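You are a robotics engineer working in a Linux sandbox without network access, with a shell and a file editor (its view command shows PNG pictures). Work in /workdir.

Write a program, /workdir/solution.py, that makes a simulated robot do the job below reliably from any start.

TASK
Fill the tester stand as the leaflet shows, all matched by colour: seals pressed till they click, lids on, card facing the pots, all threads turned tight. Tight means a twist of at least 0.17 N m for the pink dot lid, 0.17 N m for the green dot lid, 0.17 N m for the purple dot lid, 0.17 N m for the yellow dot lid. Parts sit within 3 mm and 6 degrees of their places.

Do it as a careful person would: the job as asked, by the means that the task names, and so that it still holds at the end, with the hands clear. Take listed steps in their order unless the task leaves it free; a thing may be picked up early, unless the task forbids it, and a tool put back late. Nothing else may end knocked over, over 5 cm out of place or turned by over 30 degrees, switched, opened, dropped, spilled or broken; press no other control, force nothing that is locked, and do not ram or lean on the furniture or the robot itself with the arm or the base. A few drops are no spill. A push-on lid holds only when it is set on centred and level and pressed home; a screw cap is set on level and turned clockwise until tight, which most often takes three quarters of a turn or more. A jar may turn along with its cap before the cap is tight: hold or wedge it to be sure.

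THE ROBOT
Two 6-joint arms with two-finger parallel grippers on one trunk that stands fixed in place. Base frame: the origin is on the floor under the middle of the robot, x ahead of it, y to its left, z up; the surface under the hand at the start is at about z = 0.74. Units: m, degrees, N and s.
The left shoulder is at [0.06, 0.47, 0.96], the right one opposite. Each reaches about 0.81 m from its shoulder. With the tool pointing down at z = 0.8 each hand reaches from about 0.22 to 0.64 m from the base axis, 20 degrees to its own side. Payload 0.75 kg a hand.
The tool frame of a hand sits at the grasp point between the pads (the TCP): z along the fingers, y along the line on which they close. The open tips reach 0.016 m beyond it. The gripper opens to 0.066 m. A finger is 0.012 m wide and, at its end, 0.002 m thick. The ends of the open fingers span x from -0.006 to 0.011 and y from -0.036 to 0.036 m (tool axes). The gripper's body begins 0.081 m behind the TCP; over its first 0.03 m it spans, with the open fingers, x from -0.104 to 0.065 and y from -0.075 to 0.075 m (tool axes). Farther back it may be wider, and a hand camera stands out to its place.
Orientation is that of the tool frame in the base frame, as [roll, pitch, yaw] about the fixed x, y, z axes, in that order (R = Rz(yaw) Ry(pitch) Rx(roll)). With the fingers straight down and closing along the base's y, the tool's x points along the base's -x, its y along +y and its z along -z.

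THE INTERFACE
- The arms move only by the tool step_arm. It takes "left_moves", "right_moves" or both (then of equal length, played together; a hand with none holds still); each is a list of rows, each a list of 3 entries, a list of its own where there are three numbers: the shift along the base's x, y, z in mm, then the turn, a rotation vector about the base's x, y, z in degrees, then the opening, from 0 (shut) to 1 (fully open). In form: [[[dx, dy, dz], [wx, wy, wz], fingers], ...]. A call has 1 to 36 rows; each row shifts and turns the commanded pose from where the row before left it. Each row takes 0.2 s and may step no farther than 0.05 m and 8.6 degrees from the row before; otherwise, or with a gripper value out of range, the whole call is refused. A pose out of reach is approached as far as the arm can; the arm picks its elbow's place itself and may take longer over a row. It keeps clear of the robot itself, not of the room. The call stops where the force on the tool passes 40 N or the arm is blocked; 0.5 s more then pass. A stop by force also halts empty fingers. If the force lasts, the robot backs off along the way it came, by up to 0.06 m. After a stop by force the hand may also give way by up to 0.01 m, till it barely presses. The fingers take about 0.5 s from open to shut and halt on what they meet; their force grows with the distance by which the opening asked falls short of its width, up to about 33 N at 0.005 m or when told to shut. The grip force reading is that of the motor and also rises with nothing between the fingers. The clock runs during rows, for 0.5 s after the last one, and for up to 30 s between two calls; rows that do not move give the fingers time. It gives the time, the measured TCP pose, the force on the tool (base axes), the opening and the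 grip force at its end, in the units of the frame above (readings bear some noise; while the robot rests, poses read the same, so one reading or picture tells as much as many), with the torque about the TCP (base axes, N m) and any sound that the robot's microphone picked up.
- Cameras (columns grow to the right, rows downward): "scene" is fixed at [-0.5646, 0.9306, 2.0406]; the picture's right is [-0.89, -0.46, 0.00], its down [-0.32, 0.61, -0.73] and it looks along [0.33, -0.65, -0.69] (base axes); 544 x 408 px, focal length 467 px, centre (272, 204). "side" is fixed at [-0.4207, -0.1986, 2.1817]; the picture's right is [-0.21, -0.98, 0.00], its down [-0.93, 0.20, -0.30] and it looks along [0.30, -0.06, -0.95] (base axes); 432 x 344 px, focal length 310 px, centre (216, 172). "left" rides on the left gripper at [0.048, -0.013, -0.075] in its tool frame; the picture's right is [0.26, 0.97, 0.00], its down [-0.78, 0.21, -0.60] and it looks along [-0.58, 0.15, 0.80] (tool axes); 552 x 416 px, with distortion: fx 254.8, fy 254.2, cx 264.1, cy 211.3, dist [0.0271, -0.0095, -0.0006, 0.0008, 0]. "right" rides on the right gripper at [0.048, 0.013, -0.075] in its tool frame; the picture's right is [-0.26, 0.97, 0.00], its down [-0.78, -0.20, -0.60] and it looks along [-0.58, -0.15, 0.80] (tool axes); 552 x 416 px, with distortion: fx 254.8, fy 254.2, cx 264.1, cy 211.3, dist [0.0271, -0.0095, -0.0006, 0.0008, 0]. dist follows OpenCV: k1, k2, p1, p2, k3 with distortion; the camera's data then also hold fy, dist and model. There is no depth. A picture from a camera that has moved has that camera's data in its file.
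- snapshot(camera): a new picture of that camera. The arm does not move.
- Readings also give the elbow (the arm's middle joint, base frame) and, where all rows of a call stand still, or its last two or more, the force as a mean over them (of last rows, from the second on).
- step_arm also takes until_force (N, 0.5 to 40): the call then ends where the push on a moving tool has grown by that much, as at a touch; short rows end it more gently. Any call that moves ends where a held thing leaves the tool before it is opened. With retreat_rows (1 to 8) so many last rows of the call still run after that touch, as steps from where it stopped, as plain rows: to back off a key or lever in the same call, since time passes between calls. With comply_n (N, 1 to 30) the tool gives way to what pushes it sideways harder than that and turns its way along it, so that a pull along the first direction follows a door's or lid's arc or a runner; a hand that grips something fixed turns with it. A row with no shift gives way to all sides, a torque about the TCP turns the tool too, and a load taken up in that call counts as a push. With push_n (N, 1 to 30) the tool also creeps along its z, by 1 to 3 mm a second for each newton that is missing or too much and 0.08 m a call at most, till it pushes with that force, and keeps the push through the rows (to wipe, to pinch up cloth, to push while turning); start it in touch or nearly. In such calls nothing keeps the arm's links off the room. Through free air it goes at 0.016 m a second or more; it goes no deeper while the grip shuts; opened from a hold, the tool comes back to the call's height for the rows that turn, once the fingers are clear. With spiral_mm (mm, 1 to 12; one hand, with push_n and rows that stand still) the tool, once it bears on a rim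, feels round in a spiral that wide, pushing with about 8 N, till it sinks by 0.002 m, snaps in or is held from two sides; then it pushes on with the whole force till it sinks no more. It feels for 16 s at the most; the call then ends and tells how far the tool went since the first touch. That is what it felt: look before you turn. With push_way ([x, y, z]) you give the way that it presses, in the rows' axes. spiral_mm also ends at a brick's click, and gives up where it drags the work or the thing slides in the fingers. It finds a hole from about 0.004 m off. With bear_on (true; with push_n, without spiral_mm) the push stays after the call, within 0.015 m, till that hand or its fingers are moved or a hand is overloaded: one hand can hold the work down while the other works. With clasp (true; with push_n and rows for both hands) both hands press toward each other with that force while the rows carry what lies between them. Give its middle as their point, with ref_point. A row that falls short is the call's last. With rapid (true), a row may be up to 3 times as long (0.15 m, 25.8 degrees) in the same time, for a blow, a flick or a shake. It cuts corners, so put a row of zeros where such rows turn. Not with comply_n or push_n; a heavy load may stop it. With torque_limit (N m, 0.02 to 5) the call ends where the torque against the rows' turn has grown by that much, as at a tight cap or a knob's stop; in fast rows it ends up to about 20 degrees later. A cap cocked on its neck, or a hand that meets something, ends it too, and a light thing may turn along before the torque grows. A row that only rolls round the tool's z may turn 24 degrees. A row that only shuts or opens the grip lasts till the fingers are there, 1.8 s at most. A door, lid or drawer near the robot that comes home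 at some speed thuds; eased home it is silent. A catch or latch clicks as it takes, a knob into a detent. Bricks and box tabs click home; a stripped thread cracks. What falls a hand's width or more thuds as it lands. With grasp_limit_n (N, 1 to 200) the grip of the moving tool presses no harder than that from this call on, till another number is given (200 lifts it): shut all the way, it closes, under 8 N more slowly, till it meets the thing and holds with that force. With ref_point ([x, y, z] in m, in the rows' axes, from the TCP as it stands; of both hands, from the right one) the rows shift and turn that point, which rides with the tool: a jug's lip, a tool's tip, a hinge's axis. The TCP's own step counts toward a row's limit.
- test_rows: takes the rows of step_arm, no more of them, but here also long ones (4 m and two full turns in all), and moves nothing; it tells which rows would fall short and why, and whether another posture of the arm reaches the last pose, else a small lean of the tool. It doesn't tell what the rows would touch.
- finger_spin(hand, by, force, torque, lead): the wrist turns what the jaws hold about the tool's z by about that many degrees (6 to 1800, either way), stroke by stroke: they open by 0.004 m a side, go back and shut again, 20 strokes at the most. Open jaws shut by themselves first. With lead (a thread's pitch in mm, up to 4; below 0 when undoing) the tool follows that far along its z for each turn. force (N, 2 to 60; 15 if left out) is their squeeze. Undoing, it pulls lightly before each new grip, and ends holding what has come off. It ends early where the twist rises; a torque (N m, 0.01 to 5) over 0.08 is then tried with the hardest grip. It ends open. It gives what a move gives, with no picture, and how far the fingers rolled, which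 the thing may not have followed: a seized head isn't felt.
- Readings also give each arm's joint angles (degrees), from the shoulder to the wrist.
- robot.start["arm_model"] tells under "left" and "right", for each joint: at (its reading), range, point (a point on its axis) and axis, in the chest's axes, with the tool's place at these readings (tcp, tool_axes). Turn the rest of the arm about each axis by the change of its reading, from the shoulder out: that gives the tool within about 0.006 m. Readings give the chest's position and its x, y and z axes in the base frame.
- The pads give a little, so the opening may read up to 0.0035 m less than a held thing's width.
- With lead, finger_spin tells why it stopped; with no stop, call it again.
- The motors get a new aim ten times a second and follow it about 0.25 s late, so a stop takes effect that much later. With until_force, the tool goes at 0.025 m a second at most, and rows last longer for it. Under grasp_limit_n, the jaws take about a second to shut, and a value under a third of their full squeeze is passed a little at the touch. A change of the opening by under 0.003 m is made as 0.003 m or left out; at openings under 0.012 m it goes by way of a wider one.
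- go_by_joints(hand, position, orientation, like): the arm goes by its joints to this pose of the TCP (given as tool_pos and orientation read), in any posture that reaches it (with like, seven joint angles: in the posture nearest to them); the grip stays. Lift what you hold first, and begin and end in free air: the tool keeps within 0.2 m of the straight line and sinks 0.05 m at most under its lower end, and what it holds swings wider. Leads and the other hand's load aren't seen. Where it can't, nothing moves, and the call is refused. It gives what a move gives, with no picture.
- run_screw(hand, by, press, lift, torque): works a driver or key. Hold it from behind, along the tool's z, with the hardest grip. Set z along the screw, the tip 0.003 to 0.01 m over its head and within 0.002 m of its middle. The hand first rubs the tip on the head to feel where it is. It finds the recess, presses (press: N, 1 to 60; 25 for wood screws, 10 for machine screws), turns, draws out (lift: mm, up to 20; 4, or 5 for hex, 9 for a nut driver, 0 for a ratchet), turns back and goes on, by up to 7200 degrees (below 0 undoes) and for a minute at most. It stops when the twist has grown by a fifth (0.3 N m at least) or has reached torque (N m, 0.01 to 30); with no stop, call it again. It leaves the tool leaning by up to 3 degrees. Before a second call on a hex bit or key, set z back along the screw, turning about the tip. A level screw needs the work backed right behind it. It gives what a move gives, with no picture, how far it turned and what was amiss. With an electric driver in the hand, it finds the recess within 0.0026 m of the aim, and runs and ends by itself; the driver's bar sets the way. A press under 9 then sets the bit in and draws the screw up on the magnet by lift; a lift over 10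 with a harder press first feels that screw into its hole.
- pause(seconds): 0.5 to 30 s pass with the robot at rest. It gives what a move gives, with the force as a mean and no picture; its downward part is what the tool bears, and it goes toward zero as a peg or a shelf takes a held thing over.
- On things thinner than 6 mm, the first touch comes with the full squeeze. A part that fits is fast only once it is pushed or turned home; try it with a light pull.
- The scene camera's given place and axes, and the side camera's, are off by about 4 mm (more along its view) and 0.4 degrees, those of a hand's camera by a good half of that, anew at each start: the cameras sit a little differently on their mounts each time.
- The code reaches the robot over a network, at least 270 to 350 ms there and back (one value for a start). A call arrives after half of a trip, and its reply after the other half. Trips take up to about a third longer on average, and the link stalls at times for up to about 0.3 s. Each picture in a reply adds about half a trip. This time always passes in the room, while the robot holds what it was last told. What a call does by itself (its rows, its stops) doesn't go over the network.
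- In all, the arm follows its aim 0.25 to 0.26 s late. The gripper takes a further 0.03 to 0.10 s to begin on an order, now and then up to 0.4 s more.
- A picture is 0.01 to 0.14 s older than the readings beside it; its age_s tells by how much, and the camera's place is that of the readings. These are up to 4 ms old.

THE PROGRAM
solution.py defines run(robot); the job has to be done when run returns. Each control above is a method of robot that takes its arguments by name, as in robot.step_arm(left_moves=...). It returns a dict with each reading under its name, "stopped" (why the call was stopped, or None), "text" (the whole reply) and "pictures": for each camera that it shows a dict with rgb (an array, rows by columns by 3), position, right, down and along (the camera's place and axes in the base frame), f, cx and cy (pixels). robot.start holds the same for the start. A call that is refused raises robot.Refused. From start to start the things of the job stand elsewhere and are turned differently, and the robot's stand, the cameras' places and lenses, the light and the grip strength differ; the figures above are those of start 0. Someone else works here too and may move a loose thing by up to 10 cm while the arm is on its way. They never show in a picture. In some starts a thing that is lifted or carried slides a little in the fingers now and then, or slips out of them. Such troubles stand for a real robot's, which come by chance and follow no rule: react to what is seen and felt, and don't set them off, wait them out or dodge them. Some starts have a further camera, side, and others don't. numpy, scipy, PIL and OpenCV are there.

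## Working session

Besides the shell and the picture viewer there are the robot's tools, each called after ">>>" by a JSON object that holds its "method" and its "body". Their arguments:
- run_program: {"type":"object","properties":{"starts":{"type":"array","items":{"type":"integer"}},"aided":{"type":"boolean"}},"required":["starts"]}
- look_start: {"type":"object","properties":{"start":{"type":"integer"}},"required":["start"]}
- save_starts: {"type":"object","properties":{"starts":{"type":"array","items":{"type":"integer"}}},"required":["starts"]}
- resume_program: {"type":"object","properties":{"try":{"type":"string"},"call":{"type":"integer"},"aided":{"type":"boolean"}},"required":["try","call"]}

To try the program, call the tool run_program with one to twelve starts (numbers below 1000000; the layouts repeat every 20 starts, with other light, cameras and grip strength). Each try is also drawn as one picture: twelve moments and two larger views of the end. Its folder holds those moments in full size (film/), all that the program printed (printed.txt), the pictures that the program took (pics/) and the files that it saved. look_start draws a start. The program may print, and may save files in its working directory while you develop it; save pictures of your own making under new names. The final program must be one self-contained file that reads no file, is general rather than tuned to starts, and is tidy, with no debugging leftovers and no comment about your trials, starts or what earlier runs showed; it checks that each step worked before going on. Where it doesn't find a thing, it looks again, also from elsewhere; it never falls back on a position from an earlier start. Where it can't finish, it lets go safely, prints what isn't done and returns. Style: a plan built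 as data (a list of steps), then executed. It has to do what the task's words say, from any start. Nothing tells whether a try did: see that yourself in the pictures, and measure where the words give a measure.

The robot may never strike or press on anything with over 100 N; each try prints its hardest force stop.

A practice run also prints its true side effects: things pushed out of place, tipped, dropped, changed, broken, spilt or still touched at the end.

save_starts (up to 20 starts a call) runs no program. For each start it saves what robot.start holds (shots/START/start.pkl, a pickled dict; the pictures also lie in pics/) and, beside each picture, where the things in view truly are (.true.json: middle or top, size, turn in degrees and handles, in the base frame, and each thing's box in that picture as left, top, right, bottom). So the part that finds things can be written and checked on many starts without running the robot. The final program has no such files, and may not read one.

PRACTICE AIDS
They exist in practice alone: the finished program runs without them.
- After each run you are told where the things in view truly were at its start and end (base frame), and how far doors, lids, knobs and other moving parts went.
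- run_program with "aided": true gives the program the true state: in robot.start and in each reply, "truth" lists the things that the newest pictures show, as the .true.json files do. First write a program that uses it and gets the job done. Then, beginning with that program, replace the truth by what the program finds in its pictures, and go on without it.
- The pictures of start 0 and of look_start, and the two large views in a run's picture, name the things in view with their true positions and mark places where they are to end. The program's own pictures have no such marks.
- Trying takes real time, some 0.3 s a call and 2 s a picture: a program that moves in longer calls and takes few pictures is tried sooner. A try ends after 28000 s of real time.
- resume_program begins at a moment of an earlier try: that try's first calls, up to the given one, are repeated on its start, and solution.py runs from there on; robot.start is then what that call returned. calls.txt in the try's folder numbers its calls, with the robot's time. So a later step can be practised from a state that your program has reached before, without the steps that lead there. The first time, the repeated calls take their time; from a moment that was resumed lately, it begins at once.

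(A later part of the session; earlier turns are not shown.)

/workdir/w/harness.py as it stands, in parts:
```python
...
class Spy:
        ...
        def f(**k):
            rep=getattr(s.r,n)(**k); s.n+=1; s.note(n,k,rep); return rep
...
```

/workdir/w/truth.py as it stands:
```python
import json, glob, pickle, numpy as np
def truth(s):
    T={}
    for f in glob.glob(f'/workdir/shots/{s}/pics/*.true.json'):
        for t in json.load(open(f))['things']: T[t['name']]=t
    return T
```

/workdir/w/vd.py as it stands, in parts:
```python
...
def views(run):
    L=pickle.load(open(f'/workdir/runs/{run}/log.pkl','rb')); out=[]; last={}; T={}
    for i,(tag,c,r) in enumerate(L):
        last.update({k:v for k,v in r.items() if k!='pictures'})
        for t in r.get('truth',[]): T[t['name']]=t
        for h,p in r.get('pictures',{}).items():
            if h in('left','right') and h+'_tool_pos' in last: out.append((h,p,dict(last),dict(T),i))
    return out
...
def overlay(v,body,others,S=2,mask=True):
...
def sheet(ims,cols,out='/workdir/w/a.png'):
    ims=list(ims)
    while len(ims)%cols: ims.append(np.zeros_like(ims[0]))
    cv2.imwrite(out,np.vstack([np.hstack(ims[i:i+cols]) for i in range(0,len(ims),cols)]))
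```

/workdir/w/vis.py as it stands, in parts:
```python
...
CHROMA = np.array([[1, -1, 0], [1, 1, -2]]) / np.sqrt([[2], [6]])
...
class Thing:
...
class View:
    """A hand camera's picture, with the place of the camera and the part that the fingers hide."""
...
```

>>> {"method": "run_program", "body": {"starts": [10,17,1], "aided": true}}

```text
start 10: the program ran to its end; ended at 70 s after 39 calls; force stops 0; side effects: none; picture: runs/017_start10/film.png
truly, at the start (base frame, m): tester stand middle [0.427, 0.032, 0.754], turned -169.0 degrees; pink pot middle [0.384, 0.362, 0.765], turned -88.0 degrees; green pot middle [0.3, 0.359, 0.765], turned -88.0 degrees; purple pot middle [0.394, 0.289, 0.765], turned 165.0 degrees; yellow pot middle [0.303, 0.275, 0.765], turned -88.0 degrees; header card middle [0.459, 0.322, 0.794], turned -88.0 degrees; pink seal middle [0.485, -0.188, 0.752], turned 90.0 degrees; pink dot lid middle [0.347, -0.272, 0.756], turned 90.0 degrees; green seal middle [0.278, -0.188, 0.752], turned 90.0 degrees; green dot lid middle [0.485, -0.272, 0.756], turned 90.0 degrees; purple seal middle [0.416, -0.188, 0.752], turned 90.0 degrees; purple dot lid middle [0.278, -0.272, 0.756], turned 90.0 degrees; yellow seal middle [0.347, -0.188, 0.752], turned 90.0 degrees; yellow dot lid middle [0.416, -0.272, 0.756], turned 90.0 degrees; lid tray middle [0.382, -0.23, 0.745], turned -90.0 degrees; pot tray middle [0.369, 0.319, 0.75], turned -88.0 degrees
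truly, at the end (base frame, m): tester stand middle [0.315, 0.058, 0.754], turned -91.0 degrees; pink pot middle [0.384, 0.362, 0.765], turned -88.0 degrees; green pot middle [0.3, 0.359, 0.765], turned -88.0 degrees; purple pot middle [0.394, 0.289, 0.765], turned 165.0 degrees; yellow pot middle [0.303, 0.275, 0.765], turned -88.0 degrees; header card middle [0.459, 0.322, 0.794], turned -88.0 degrees; pink seal middle [0.485, -0.188, 0.752], turned 90.0 degrees; pink dot lid middle [0.347, -0.272, 0.756], turned 90.0 degrees; green seal middle [0.278, -0.188, 0.752], turned 90.0 degrees; green dot lid middle [0.485, -0.272, 0.756], turned 90.0 degrees; purple seal middle [0.416, -0.188, 0.752], turned 90.0 degrees; purple dot lid middle [0.278, -0.272, 0.756], turned 90.0 degrees; yellow seal middle [0.347, -0.188, 0.752], turned 90.0 degrees; yellow dot lid middle [0.416, -0.272, 0.756], turned 90.0 degrees; pot tray middle [0.369, 0.319, 0.75], turned -88.0 degrees; lid tray middle [0.382, -0.23, 0.745], turned -90.0 degrees
39 68.8 [0.32 0.06 0.74] (array([0.315, 0.058, 0.74 ]), -91.0, 0)

start 17: the program ran to its end; ended at 55 s after 35 calls; force stops 0; side effects: none; picture: runs/017_start17/film.png
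truly, at the start (base frame, m): tester stand middle [0.602, 0.046, 0.754], turned -89.0 degrees; pink pot middle [0.537, 0.352, 0.765], turned -91.0 degrees; green pot middle [0.453, 0.354, 0.765], turned -91.0 degrees; purple pot middle [0.557, 0.264, 0.765], turned -136.0 degrees; yellow pot middle [0.452, 0.27, 0.765], turned -91.0 degrees; header card middle [0.61, 0.309, 0.794], turned -91.0 degrees; pink seal middle [0.637, -0.182, 0.752], turned 87.0 degrees; pink dot lid middle [0.495, -0.26, 0.756], turned 87.0 degrees; green seal middle [0.43, -0.173, 0.752], turned 87.0 degrees; green dot lid middle [0.633, -0.266, 0.756], turned 87.0 degrees; purple seal middle [0.568, -0.179, 0.752], turned 87.0 degrees; purple dot lid middle [0.426, -0.257, 0.756], turned 87.0 degrees; yellow seal middle [0.499, -0.176, 0.752], turned 87.0 degrees; yellow dot lid middle [0.564, -0.263, 0.756], turned 87.0 degrees; lid tray middle [0.531, -0.22, 0.745], turned -93.0 degrees
truly, at the end (base frame, m): tester stand middle [0.602, 0.044, 0.754], turned -89.0 degrees; pink pot middle [0.537, 0.352, 0.765], turned -91.0 degrees; green pot middle [0.453, 0.354, 0.765], turned -91.0 degrees; purple pot middle [0.557, 0.264, 0.765], turned -136.0 degrees; yellow pot middle [0.452, 0.27, 0.765], turned -91.0 degrees; header card middle [0.61, 0.309, 0.794], turned -91.0 degrees; pink seal middle [0.637, -0.182, 0.752], turned 87.0 degrees; pink dot lid middle [0.495, -0.26, 0.756], turned 87.0 degrees; green seal middle [0.43, -0.173, 0.752], turned 87.0 degrees; green dot lid middle [0.633, -0.266, 0.756], turned 87.0 degrees; purple seal middle [0.568, -0.179, 0.752], turned 87.0 degrees; purple dot lid middle [0.426, -0.257, 0.756], turned 87.0 degrees; yellow seal middle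 [0.499, -0.176, 0.752], turned 87.0 degrees; yellow dot lid middle [0.564, -0.263, 0.756], turned 87.0 degrees; tester leaflet middle [0.855, 0.126, 0.873], turned -95.0 degrees; pot tray middle [0.521, 0.31, 0.75], turned -91.0 degrees
truly, parts that move: microwave door turns from 0 (shut) to 100 (open) degrees: 0 at the start, 0 to 0 on the way, 0 at the end
stand
    self.close_on(hand, pose(), 0.024)
    ~~~~~~~~~~~~~^^^^^^^^^^^^^^^^^^^^^
  File "solution.py", line 845, in g
    r=f(s,*a,**k)
  File "solution.py", line 799, in close_on
    raise Trouble('the fingers closed on the wrong width')
<run_path>.Trouble: the fingers closed on the wrong width

35 55.1 [0.54  0.048 0.74 ] (array([0.602, 0.044, 0.74 ]), -89.0, 0)

start 1: the program ran to its end; ended at 282 s after 165 calls; force stops 0; side effects: none; picture: runs/017_start1/film.png
truly, at the start (base frame, m): tester stand middle [0.526, 0.051, 0.754], turned 74.0 degrees; pink pot middle [0.438, 0.367, 0.765], turned -90.0 degrees; green pot middle [0.354, 0.367, 0.765], turned -90.0 degrees; purple pot middle [0.438, 0.283, 0.765], turned -90.0 degrees; yellow pot middle [0.354, 0.283, 0.765], turned -90.0 degrees; header card middle [0.511, 0.325, 0.794], turned -90.0 degrees; pink seal middle [0.538, -0.196, 0.752], turned 95.0 degrees; pink dot lid middle [0.407, -0.29, 0.756], turned 95.0 degrees; green seal middle [0.332, -0.212, 0.752], turned 95.0 degrees; green dot lid middle [0.545, -0.28, 0.756], turned 95.0 degrees; purple seal middle [0.469, -0.201, 0.752], turned 95.0 degrees; purple dot lid middle [0.338, -0.296, 0.756], turned 95.0 degrees; yellow seal middle [0.401, -0.207, 0.752], turned 95.0 degrees; yellow dot lid middle [0.476, -0.285, 0.756], turned 95.0 degrees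; lid tray middle [0.438, -0.246, 0.745], turned -85.0 degrees; pot tray middle [0.422, 0.325, 0.75], turned -90.0 degrees
truly, at the end (base frame, m): tester stand middle [0.632, 0.047, 0.754], turned 55.0 degrees; pink pot middle [0.438, 0.367, 0.765], turned -90.0 degrees; green pot middle [0.354, 0.367, 0.765], turned -90.0 degrees; purple pot middle [0.438, 0.283, 0.765], turned -90.0 degrees; yellow pot middle [0.354, 0.283, 0.765], turned -90.0 degrees; header card middle [0.511, 0.325, 0.794], turned -90.0 degrees; pink seal middle [0.538, -0.196, 0.752], turned 95.0 degrees; pink dot lid middle [0.407, -0.29, 0.756], turned 95.0 degrees; green seal middle [0.332, -0.212, 0.752], turned 95.0 degrees; green dot lid middle [0.545, -0.28, 0.756], turned 95.0 degrees; purple seal middle [0.469, -0.201, 0.752], turned 95.0 degrees; purple dot lid middle [0.338, -0.296, 0.756], turned 95.0 degrees; yellow seal middle [0.401, -0.207, 0.752], turned 95.0 degrees; yellow dot lid middle [0.476, -0.285, 0.756], turned 95.0 degrees; pot tray middle [0.422, 0.325, 0.75], turned -90.0 degrees; lid tray middle [0.438, -0.246, 0.745], turned -85.0 degrees
k (most recent call last):
  File "solution.py", line 866, in run
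    job.survey(); job.bring_stand()
                  ~~~~~~~~~~~~~~~^^
  File "solution.py", line 736, in bring_stand
    raise Trouble('the stand does not come within reach')
<run_path>.Trouble: the stand does not come within reach

165 281.3 [0.532 0.028 0.74 ] (array([0.632, 0.047, 0.74 ]), 55.0, 0)
```

```bash
cd /workdir/runs; cat 017_start10/trace.txt | cut -c1-170; grep -v "see .* \(pot\|seal\|lid\)" 017_start17/trace.txt | cut -c1-170 | head -32; cd ../w; python -c "
import cv2,numpy as np
cv2.imwrite('a.png',np.hstack([cv2.imread(f'../runs/017_start{s}/free.png') for s in (10,17,1)]))"
```

```text
[0 0s] find stand left
[4 7s]   l see stand [1.0] d tilt0.5 err[-4.1,-1.8,0.6] yaw-0.5
[4 7s] find_roll left
[6 9s]   l see stand [1.0] d[2.3,-1.4,1.3] tilt0.4 err[0.3,-3.4,1.3] yaw-0.5
[8 12s]   l see stand [1.0] d[-2.1,-0.1,-1.1] tilt0.3 err[-2.8,-2.1,-1.1] yaw-0.6
[8 12s] left lean[ 0.5 -0.3  0. ] roll-0.0 rise-0.8 [[-1.5,-1.2,0.2],[-1.5,-1.2,0.1],[-1.5,-1.2,0.2]]
[10 14s] find pink pot
[12 16s]   l see pink pot [0.83] d tilt0.0 err[0.3,-2.5,0.5]
[12 16s]   l see green pot [0.91] d tilt0.0 err[0.9,-1.9,0.0]
[12 16s]   l see purple pot [0.86] d tilt0.0 err[0.9,-2.2,0.6]
[12 16s]   l see yellow pot [0.57, 0.14] d tilt0.0 err[-0.0,0.3,0.0]
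[12 16s]   l see card [0.74, 0.46, 0.46, 0.22, 0.22, 0.22, 0.25, 0.23] d tilt2.6 err[2.0,-2.1,-0.2] yaw-0.2
[12 16s] find stand right
[15 23s]   r see stand [0.81] d[-1.2,-7.0,-4.5] tilt2.0 err[-2.9,-10.0,-4.5] yaw4.3
[15 23s] find_roll right
[17 26s]   r see stand [0.95] d[4.9,6.3,0.3] tilt0.3 err[-1.2,4.6,0.3] yaw4.6
[19 28s]   r see stand [0.78, 0.78, 0.78, 0.78] d[-8.1,-12.3,-0.9] tilt0.4 err[-8.3,-8.2,-0.9] yaw4.4
[19 28s] right lean[ 1.6 -1.3  0. ] roll4.6 rise1.7 [[2.1,1.8,-4.7],[2.1,1.8,-4.6],[2.1,1.8,-4.8]]
[21 32s] find pink seal
[23 34s]   r see pink seal [0.34, 1.0] d tilt0.0 err[0.4,-2.1,0.6]
[23 34s]   r see green seal [1.0] d tilt0.0 err[0.3,-2.7,-0.1]
[23 34s]   r see purple seal [0.79, 1.0] d tilt0.0 err[0.3,-3.1,0.3]
[23 34s]   r see yellow seal [1.0] d tilt0.0 err[0.4,-2.8,0.8]
[23 34s]   r see pink lid [1.0] d tilt0.0 err[1.4,-2.6,-1.4]
[23 34s]   r see green lid [0.32, 1.0] d tilt0.0 err[2.4,-1.9,-1.1]
[23 34s]   r see purple lid [1.0] d tilt0.0 err[0.8,-3.3,0.1]
[23 34s]   r see yellow lid [0.39, 1.0] d tilt0.0 err[2.0,-2.3,-1.2]
[23 34s] choose_berth
[23 34s] berth [0.32 0.06 0.74]
[23 34s] drag_stand
[24 38s] approach left stand
[27 43s]   l see stand [0.97] d[-3.0,4.0,0.5] tilt0.2 err[-1.1,-0.8,0.5] yaw-0.4
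[27 43s]   q [-50.  56.  46.  -1.  79.  30.] left lean[ 0.4 -0.3  0. ] roll-0.0 rise-1.2
[27 43s] close_on left
[31 50s]   closed 0.0228 off [0.5,-1.0,0.7]
[36 64s] find stand left
[39 69s]   l see stand [1.0] d[-1.6,-2.7,0.9] tilt0.5 err[-2.7,-4.4,0.9] yaw0.1
[39 69s] stand [0.3133 0.0557 0.74  ] -91 true (array([0.315, 0.058, 0.74 ]), -91.0, 0)
[0 0s] find stand left
[4 7s]   l see stand [1.0] d tilt3.6 err[-9.1,-5.9,-1.5] yaw3.3
[4 7s] find_roll left
[6 10s]   l see stand [0.98] d[7.6,-5.5,-0.5] tilt0.4 err[7.2,2.4,-0.5] yaw3.1
[8 13s]   l see stand [1.0] d[-9.5,2.3,1.6] tilt0.5 err[-0.6,5.0,1.6] yaw3.1
[8 13s] left lean[4.1 0.9 0.1] roll3.3 rise-3.6 [[-1.3,0.0,-0.9],[-1.3,0.0,-0.7],[-1.3,0.0,-0.7]]
[10 15s] find pink pot
[12 18s]   l see card [0.78, 0.49, 0.78, 0.66, 0.24, 0.66, 0.42, 0.42] d tilt0.7 err[-0.7,4.4,-0.6] yaw0.8
[12 18s] find stand right
[15 24s]   r see stand [1.0] d[0.3,6.3,5.4] tilt1.9 err[-0.9,5.4,5.4] yaw-2.0
[15 24s] find_roll right
[17 27s]   r see stand [1.0] d[-1.9,0.5,-0.3] tilt0.2 err[-1.6,-1.3,-0.3] yaw-1.8
[19 29s]   r see stand [0.96] d[5.0,0.1,0.1] tilt0.2 err[3.9,-1.7,0.1] yaw-2.0
[19 29s] right lean[-1.7  1.  -0. ] roll-1.4 rise-2.4 [[-2.0,0.0,0.7],[-2.0,0.0,0.7],[-1.9,0.0,0.6]]
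[21 32s] find pink seal
[23 35s] find green seal
[27 40s] choose_berth
[27 40s] berth [0.54  0.048 0.74 ]
[27 40s] drag_stand
[28 43s] approach left stand
[31 48s]   l see stand [0.98] d[-1.4,4.2,-3.7] tilt0.8 err[-1.9,4.0,-3.7] yaw0.7
[31 48s]   q [-48.  56.  57.  37.  45. -75.] left lean[3.6 0.3 0.1] roll3.3 rise0.1
[31 48s] close_on left
[35 55s] Traceback (most recent call last):
  File "solution.py", line 866, in run
    job.survey(); job.bring_stand()
                  ~~~~~~~~~~~~~~~^^
  File "solution.py", line 735, in bring_stand
    self.drag_stand()
    ~~~~~~~~~~~~~~~^^
  File "solution.py", line 845, in g
    r=f(s,*a,**k)
```

View /workdir/w/a.png

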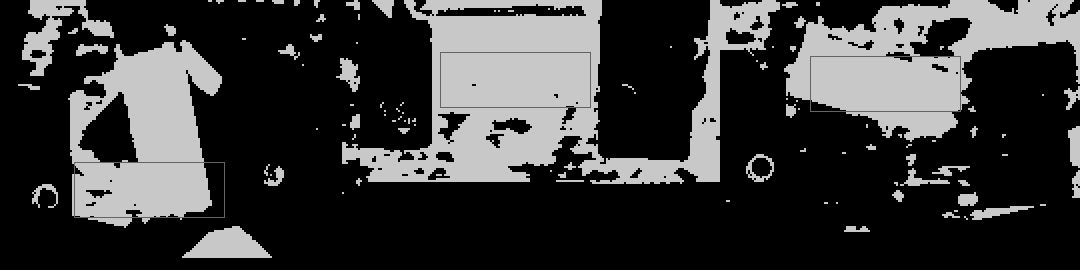

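```bash
cd /workdir/w; cat >> vd.py <<'E'
import glob
def load(run):
    run=glob.glob(f'/workdir/runs/{run}*')[0]; out={}
    for d in pickle.load(open(run+'/views.pkl','rb')):
        v=View(d['picture'],*d['pose'],d['mount'],d['width']); v.__dict__.update({k:d[k] for k in d if k!='picture'}); out[v.n]=v
    return out
def mk(name,pose):
    w=name.split(); t=Thing(w[-1],w[0] if len(w)>1 else None); t.p,t.R=pose; return t
def show(v,S=1,mask=False):
    if not v.fits: im=cv2.resize(np.ascontiguousarray(v.picture['rgb'][:,:,::-1]),None,fx=S,fy=S)
    else:
        name,st,en,body,eye=v.fits[-1]; v.eye,v.axes=eye; names={n for f in v.fits for n in f[3]}; T={n:mk(n,p) for n,p in en.items()}
        im=overlay(v,[T[n] for n in names if n in T] or list(T.values())[:1],[t for n,t in T.items() if n not in names],S,mask)
    cv2.putText(im,f'{v.n}{v.hand[0]}',(4,16),0,.6,(0,255,255),2); return im
E
cat > sv.py <<'E'
from vd import *
# sv.py cols scale run:n,n,n ...
cols,S=int(sys.argv[1]),float(sys.argv[2]); ims=[]
for a in sys.argv[3:]:
    run,ns=a.split(':'); V=load(run); ims+=[show(V[int(n)],S) for n in ns.split(',')]
sheet(ims,cols)
E
cat > t.py <<'E'
from vd import *
ims=[]
for run in ('017_start10','017_start17','017_start1/'):
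    V=list(load(run).values()); A=[];B=[]
    for v in [V[k] for k in (3,4,8,9)]:
        A.append(cv2.resize(np.ascontiguousarray(v.picture['rgb'][:,:,::-1]),None,fx=.6,fy=.6,interpolation=cv2.INTER_AREA))
        b=(v.log@CHROMA.T)[...,1]; B.append(cv2.resize(cv2.applyColorMap(np.uint8(np.clip(b/.5,0,1)*255),cv2.COLORMAP_JET),None,fx=.6,fy=.6,interpolation=cv2.INTER_AREA))
    ims+=A+B
sheet(ims,4)
E
python t.py
```

```text
Traceback (most recent call last):
  File "/workdir/w/t.py", line 4, in <module>
    V=list(load(run).values()); A=[];B=[]
           ~~~~^^^^^
  File "/workdir/w/vd.py", line 48, in load
    for d in pickle.load(open(run+'/views.pkl','rb')):
                         ~~~~^^^^^^^^^^^^^^^^^^^^^^^
FileNotFoundError: [Errno 2] No such file or directory: '/workdir/runs/017_start1/film/views.pkl'
```

View /workdir/w/a.png

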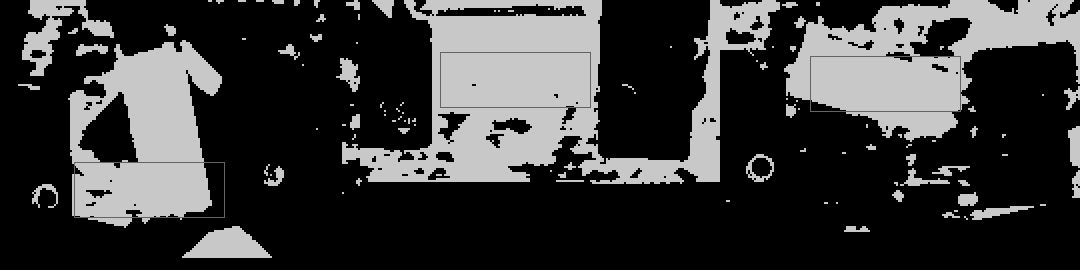

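```bash
cd /workdir/w; sed -i "s|run=glob.glob(f'/workdir/runs/{run}\*')\[0\]|run='/workdir/runs/%03d_start%s'%(int(run.split('_')[0]),run.split('_')[1])|" vd.py; sed -i "s|('017_start10','017_start17','017_start1/')|('17_10','17_17','17_1')|" t.py; rm a.png; python t.py
```

```text
(no output)
```

View /workdir/w/a.png

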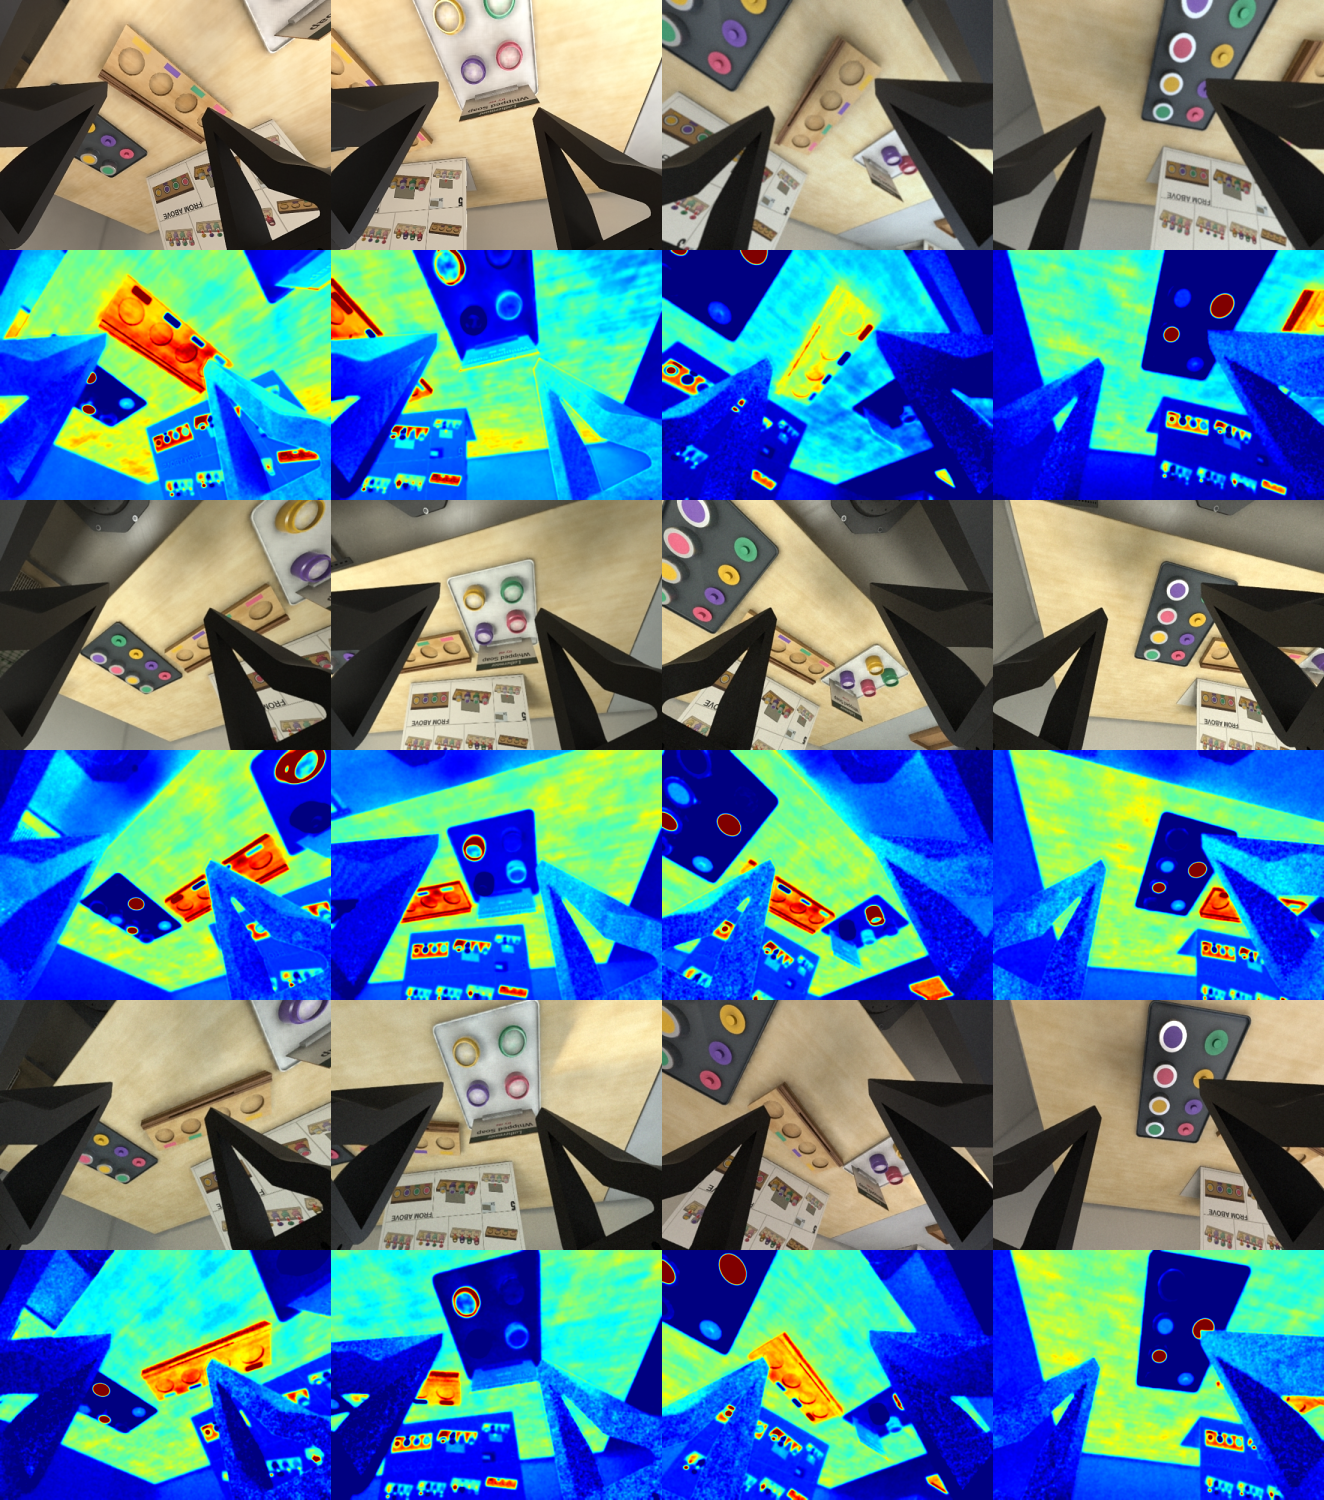

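```bash
cd /workdir/w; cat > lg.py <<'E'
import pickle,sys,numpy as np
run=sys.argv[1]; run='/workdir/runs/%03d_start%s'%(int(run.split('_')[0]),run.split('_')[1]); h=sys.argv[2]; a,b=int(sys.argv[3]),int(sys.argv[4]); L=pickle.load(open(run+'/log.pkl','rb'))
for i in range(a,min(b+1,len(L))):
    n,k,r=L[i]
    if h+'_tool_pos' not in r: print(i,n); continue
    o=''
    for nm in sys.argv[5:]:
        for t in r.get('truth',[]):
            if t['name']==nm: o+=' %s y%d t%d'%(t['centre'],t['yaw'],t['tilt'])
    print(i,'%.0f'%r['time_s'],str(r[h+'_tool_pos']).replace(' ',''),str(r[h+'_orientation']).replace(' ',''),'w%.1f'%(r[h+'_gripper_width']*1e3),'F',np.round(r[h+'_wrist_force']).astype(int).tolist(),r[h+'_torque'][2],r['stopped'] or '',r.get('heard') or '',o)
E
python lg.py 17_17 left 30 35 'tester stand'; grep -v "see .* \(pot\|seal\|lid\)" ../runs/017_start1/trace.txt | cut -c1-150 | sed -n '17,62p' | grep -v "find\|close_on\|drag_stand"; python lg.py 17_10 left 28 37 'tester stand'
```

```text
30 48 [0.5565,0.0455,0.807] [-172.8,37.5,-172.5] w49.9 F [-1, 1, 2] 0.0    [0.602, 0.046, 0.754] y-89 t0
31 snapshot
32 51 [0.5723,0.0481,0.7874] [-173.5,37.6,-171.8] w49.9 F [-8, 7, 3] -0.02    [0.602, 0.046, 0.754] y-89 t0
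33 52 [0.5848,0.0474,0.7702] [-173.6,37.8,-172.0] w49.9 F [-8, 8, 2] 0.02    [0.602, 0.046, 0.754] y-89 t0
34 53 [0.5863,0.0476,0.7754] [-173.9,37.9,-171.7] w49.9 F [-2, 2, -2] 0.02    [0.602, 0.046, 0.754] y-89 t0
35 55 [0.5891,0.0486,0.7782] [-173.5,38.3,-171.4] w0.0 F [-2, 2, -1] 0.06    [0.602, 0.044, 0.754] y-89 t0
[23 39s] berth [0.532 0.028 0.74 ]
[24 42s] approach left stand
[27 48s]   l see stand [0.9] d[-6.5,-7.7,1.5] tilt1.5 err[-5.3,-10.2,1.5] yaw-2.8
[29 50s]   l see stand [0.91] d[0.0,-0.1,-1.4] tilt0.3 err[-4.8,-8.6,-1.4] yaw-2.9
[29 50s]   q [-47.  41.  89.  50.  16. -64.] left lean[-2.7  0.2  0. ] roll-4.7 rise1.8
[33 57s]   closed 0.0234 off [2.2,0.4,0.7]
[34 63s]   >> stopped in row 20 (left hand): the held thing left the tool; the commanded pose is now the measured one
[41 73s]   l see stand [0.19, 0.88] d[3.9,12.6,3.3] tilt2.2 err[-1.5,0.9,3.3] yaw-1.1
[41 73s] stand [0.6073 0.0368 0.74  ] 60 true (array([0.617, 0.033, 0.74 ]), 61.0, 0)
[41 73s] approach left stand
[44 78s]   l see stand [0.7, 0.71, 0.15, 0.23] d[0.4,-12.4,-1.2] tilt1.0 err[-9.2,-8.6,-1.2] yaw-1.2
[46 82s]   l see stand [0.64, 0.65, 0.09, 0.24, 0.13] d[1.4,1.9,1.3] tilt0.7 err[-9.0,-6.3,1.3] yaw-1.9
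[46 82s]   q [-43.  54.  65.  31.  22. -32.] left lean[-3.4  3.8  0. ] roll-4.7 rise4.0
[50 90s]   closed 0.0228 off [3.3,-0.8,4.4]
[51 93s]   >> stopped in row 10 (left hand): the held thing left the tool; the commanded pose is now the measured one
[58 104s]   l see stand [0.08, 0.91] d[-10.1,16.4,-5.2] tilt0.8 err[-13.3,7.8,-5.2] yaw-0.8
[58 104s] stand [0.6069 0.0395 0.74  ] 59 true (array([0.618, 0.034, 0.74 ]), 60.0, 0)
[58 104s] approach left stand
[61 110s]   l see stand [0.83] d[3.2,-13.7,3.1] tilt0.9 err[-8.0,-8.2,3.1] yaw-2.2
[64 113s]   l see stand [0.88] d[1.0,1.0,0.5] tilt0.5 err[-6.0,-7.6,0.5] yaw-2.2
[64 113s]   q [-42.  54.  63.  23.  22. -22.] left lean[-3.5  2.7  0. ] roll-4.7 rise3.9
[68 120s]   closed 0.0228 off [3.6,-0.0,3.7]
[69 123s]   >> stopped in row 8 (left hand): the held thing left the tool; the commanded pose is now the measured one
[76 134s]   l see stand [0.13, 0.94] d[-7.6,12.4,-2.5] tilt0.4 err[-10.6,3.4,-2.5] yaw-0.9
[76 134s] stand [0.6082 0.0412 0.74  ] 56 true (array([0.62 , 0.037, 0.74 ]), 57.0, 0)
[76 134s] approach left stand
[79 139s]   l see stand [0.81] d[5.4,-12.6,3.9] tilt0.8 err[-6.4,-8.4,3.9] yaw-1.8
[82 142s]   l see stand [0.86] d[0.4,1.1,1.1] tilt0.5 err[-5.1,-7.3,1.1] yaw-1.7
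[82 142s]   q [-44.  56.  60.  37.  28. -35.] left lean[-3.5  2.8  0. ] roll-4.7 rise2.2
[86 150s]   closed 0.0235 off [2.4,-1.5,2.7]
[87 153s]   >> stopped in row 11 (left hand): the held thing left the tool; the commanded pose is now the measured one
[94 164s]   l see stand [0.06, 0.95] d[-1.5,21.6,-4.4] tilt0.2 err[-11.2,3.6,-4.4] yaw-1.0
[94 164s] stand [0.6109 0.0447 0.74  ] 56 true (array([0.623, 0.041, 0.74 ]), 57.0, 0)
28 46 [0.4248,0.036,0.7885] [-179.6,0.1,100.6] w50.0 F [2, -3, -1] -0.01    [0.427, 0.032, 0.754] y-169 t0
29 47 [0.4272,0.033,0.7752] [-179.7,0.3,100.6] w50.0 F [-5, 6, 2] -0.07    [0.427, 0.032, 0.754] y-169 t0
30 48 [0.4258,0.0338,0.7715] [-179.4,0.1,100.7] w50.0 F [-4, 4, 2] -0.01    [0.427, 0.032, 0.754] y-169 t0
31 50 [0.4256,0.0337,0.7714] [-179.3,0.1,100.7] w22.8 F [2, -1, 3] 0.0    [0.427, 0.032, 0.754] y-169 t0
32 58 [0.3242,0.0646,0.7702] [-179.8,-0.1,-179.1] w22.8 F [7, -5, -1] -0.09    [0.329, 0.067, 0.754] y-90 t0
33 60 [0.3083,0.0556,0.7705] [-179.7,-0.1,-179.7] w22.8 F [-1, 2, -3] -0.1    [0.313, 0.057, 0.754] y-90 t0
34 61 [0.31,0.0563,0.7702] [-179.4,-0.5,179.6] w22.8 F [-6, 4, 2] 0.05    [0.315, 0.058, 0.754] y-91 t0
35 62 [0.3102,0.0563,0.7702] [-179.4,-0.5,179.5] w22.8 F [0, -2, 5] -0.11    [0.315, 0.058, 0.754] y-91 t0
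36 64 [0.3105,0.0557,0.7702] [-179.3,-0.4,179.5] w45.8 F [1, -1, 1] 0.02    [0.315, 0.058, 0.754] y-91 t0
37 66 [0.3105,0.0564,0.8887] [-179.0,-0.3,179.6] w45.8 F [1, -1, -3] -0.04    [0.315, 0.058, 0.754] y-91 t0
```

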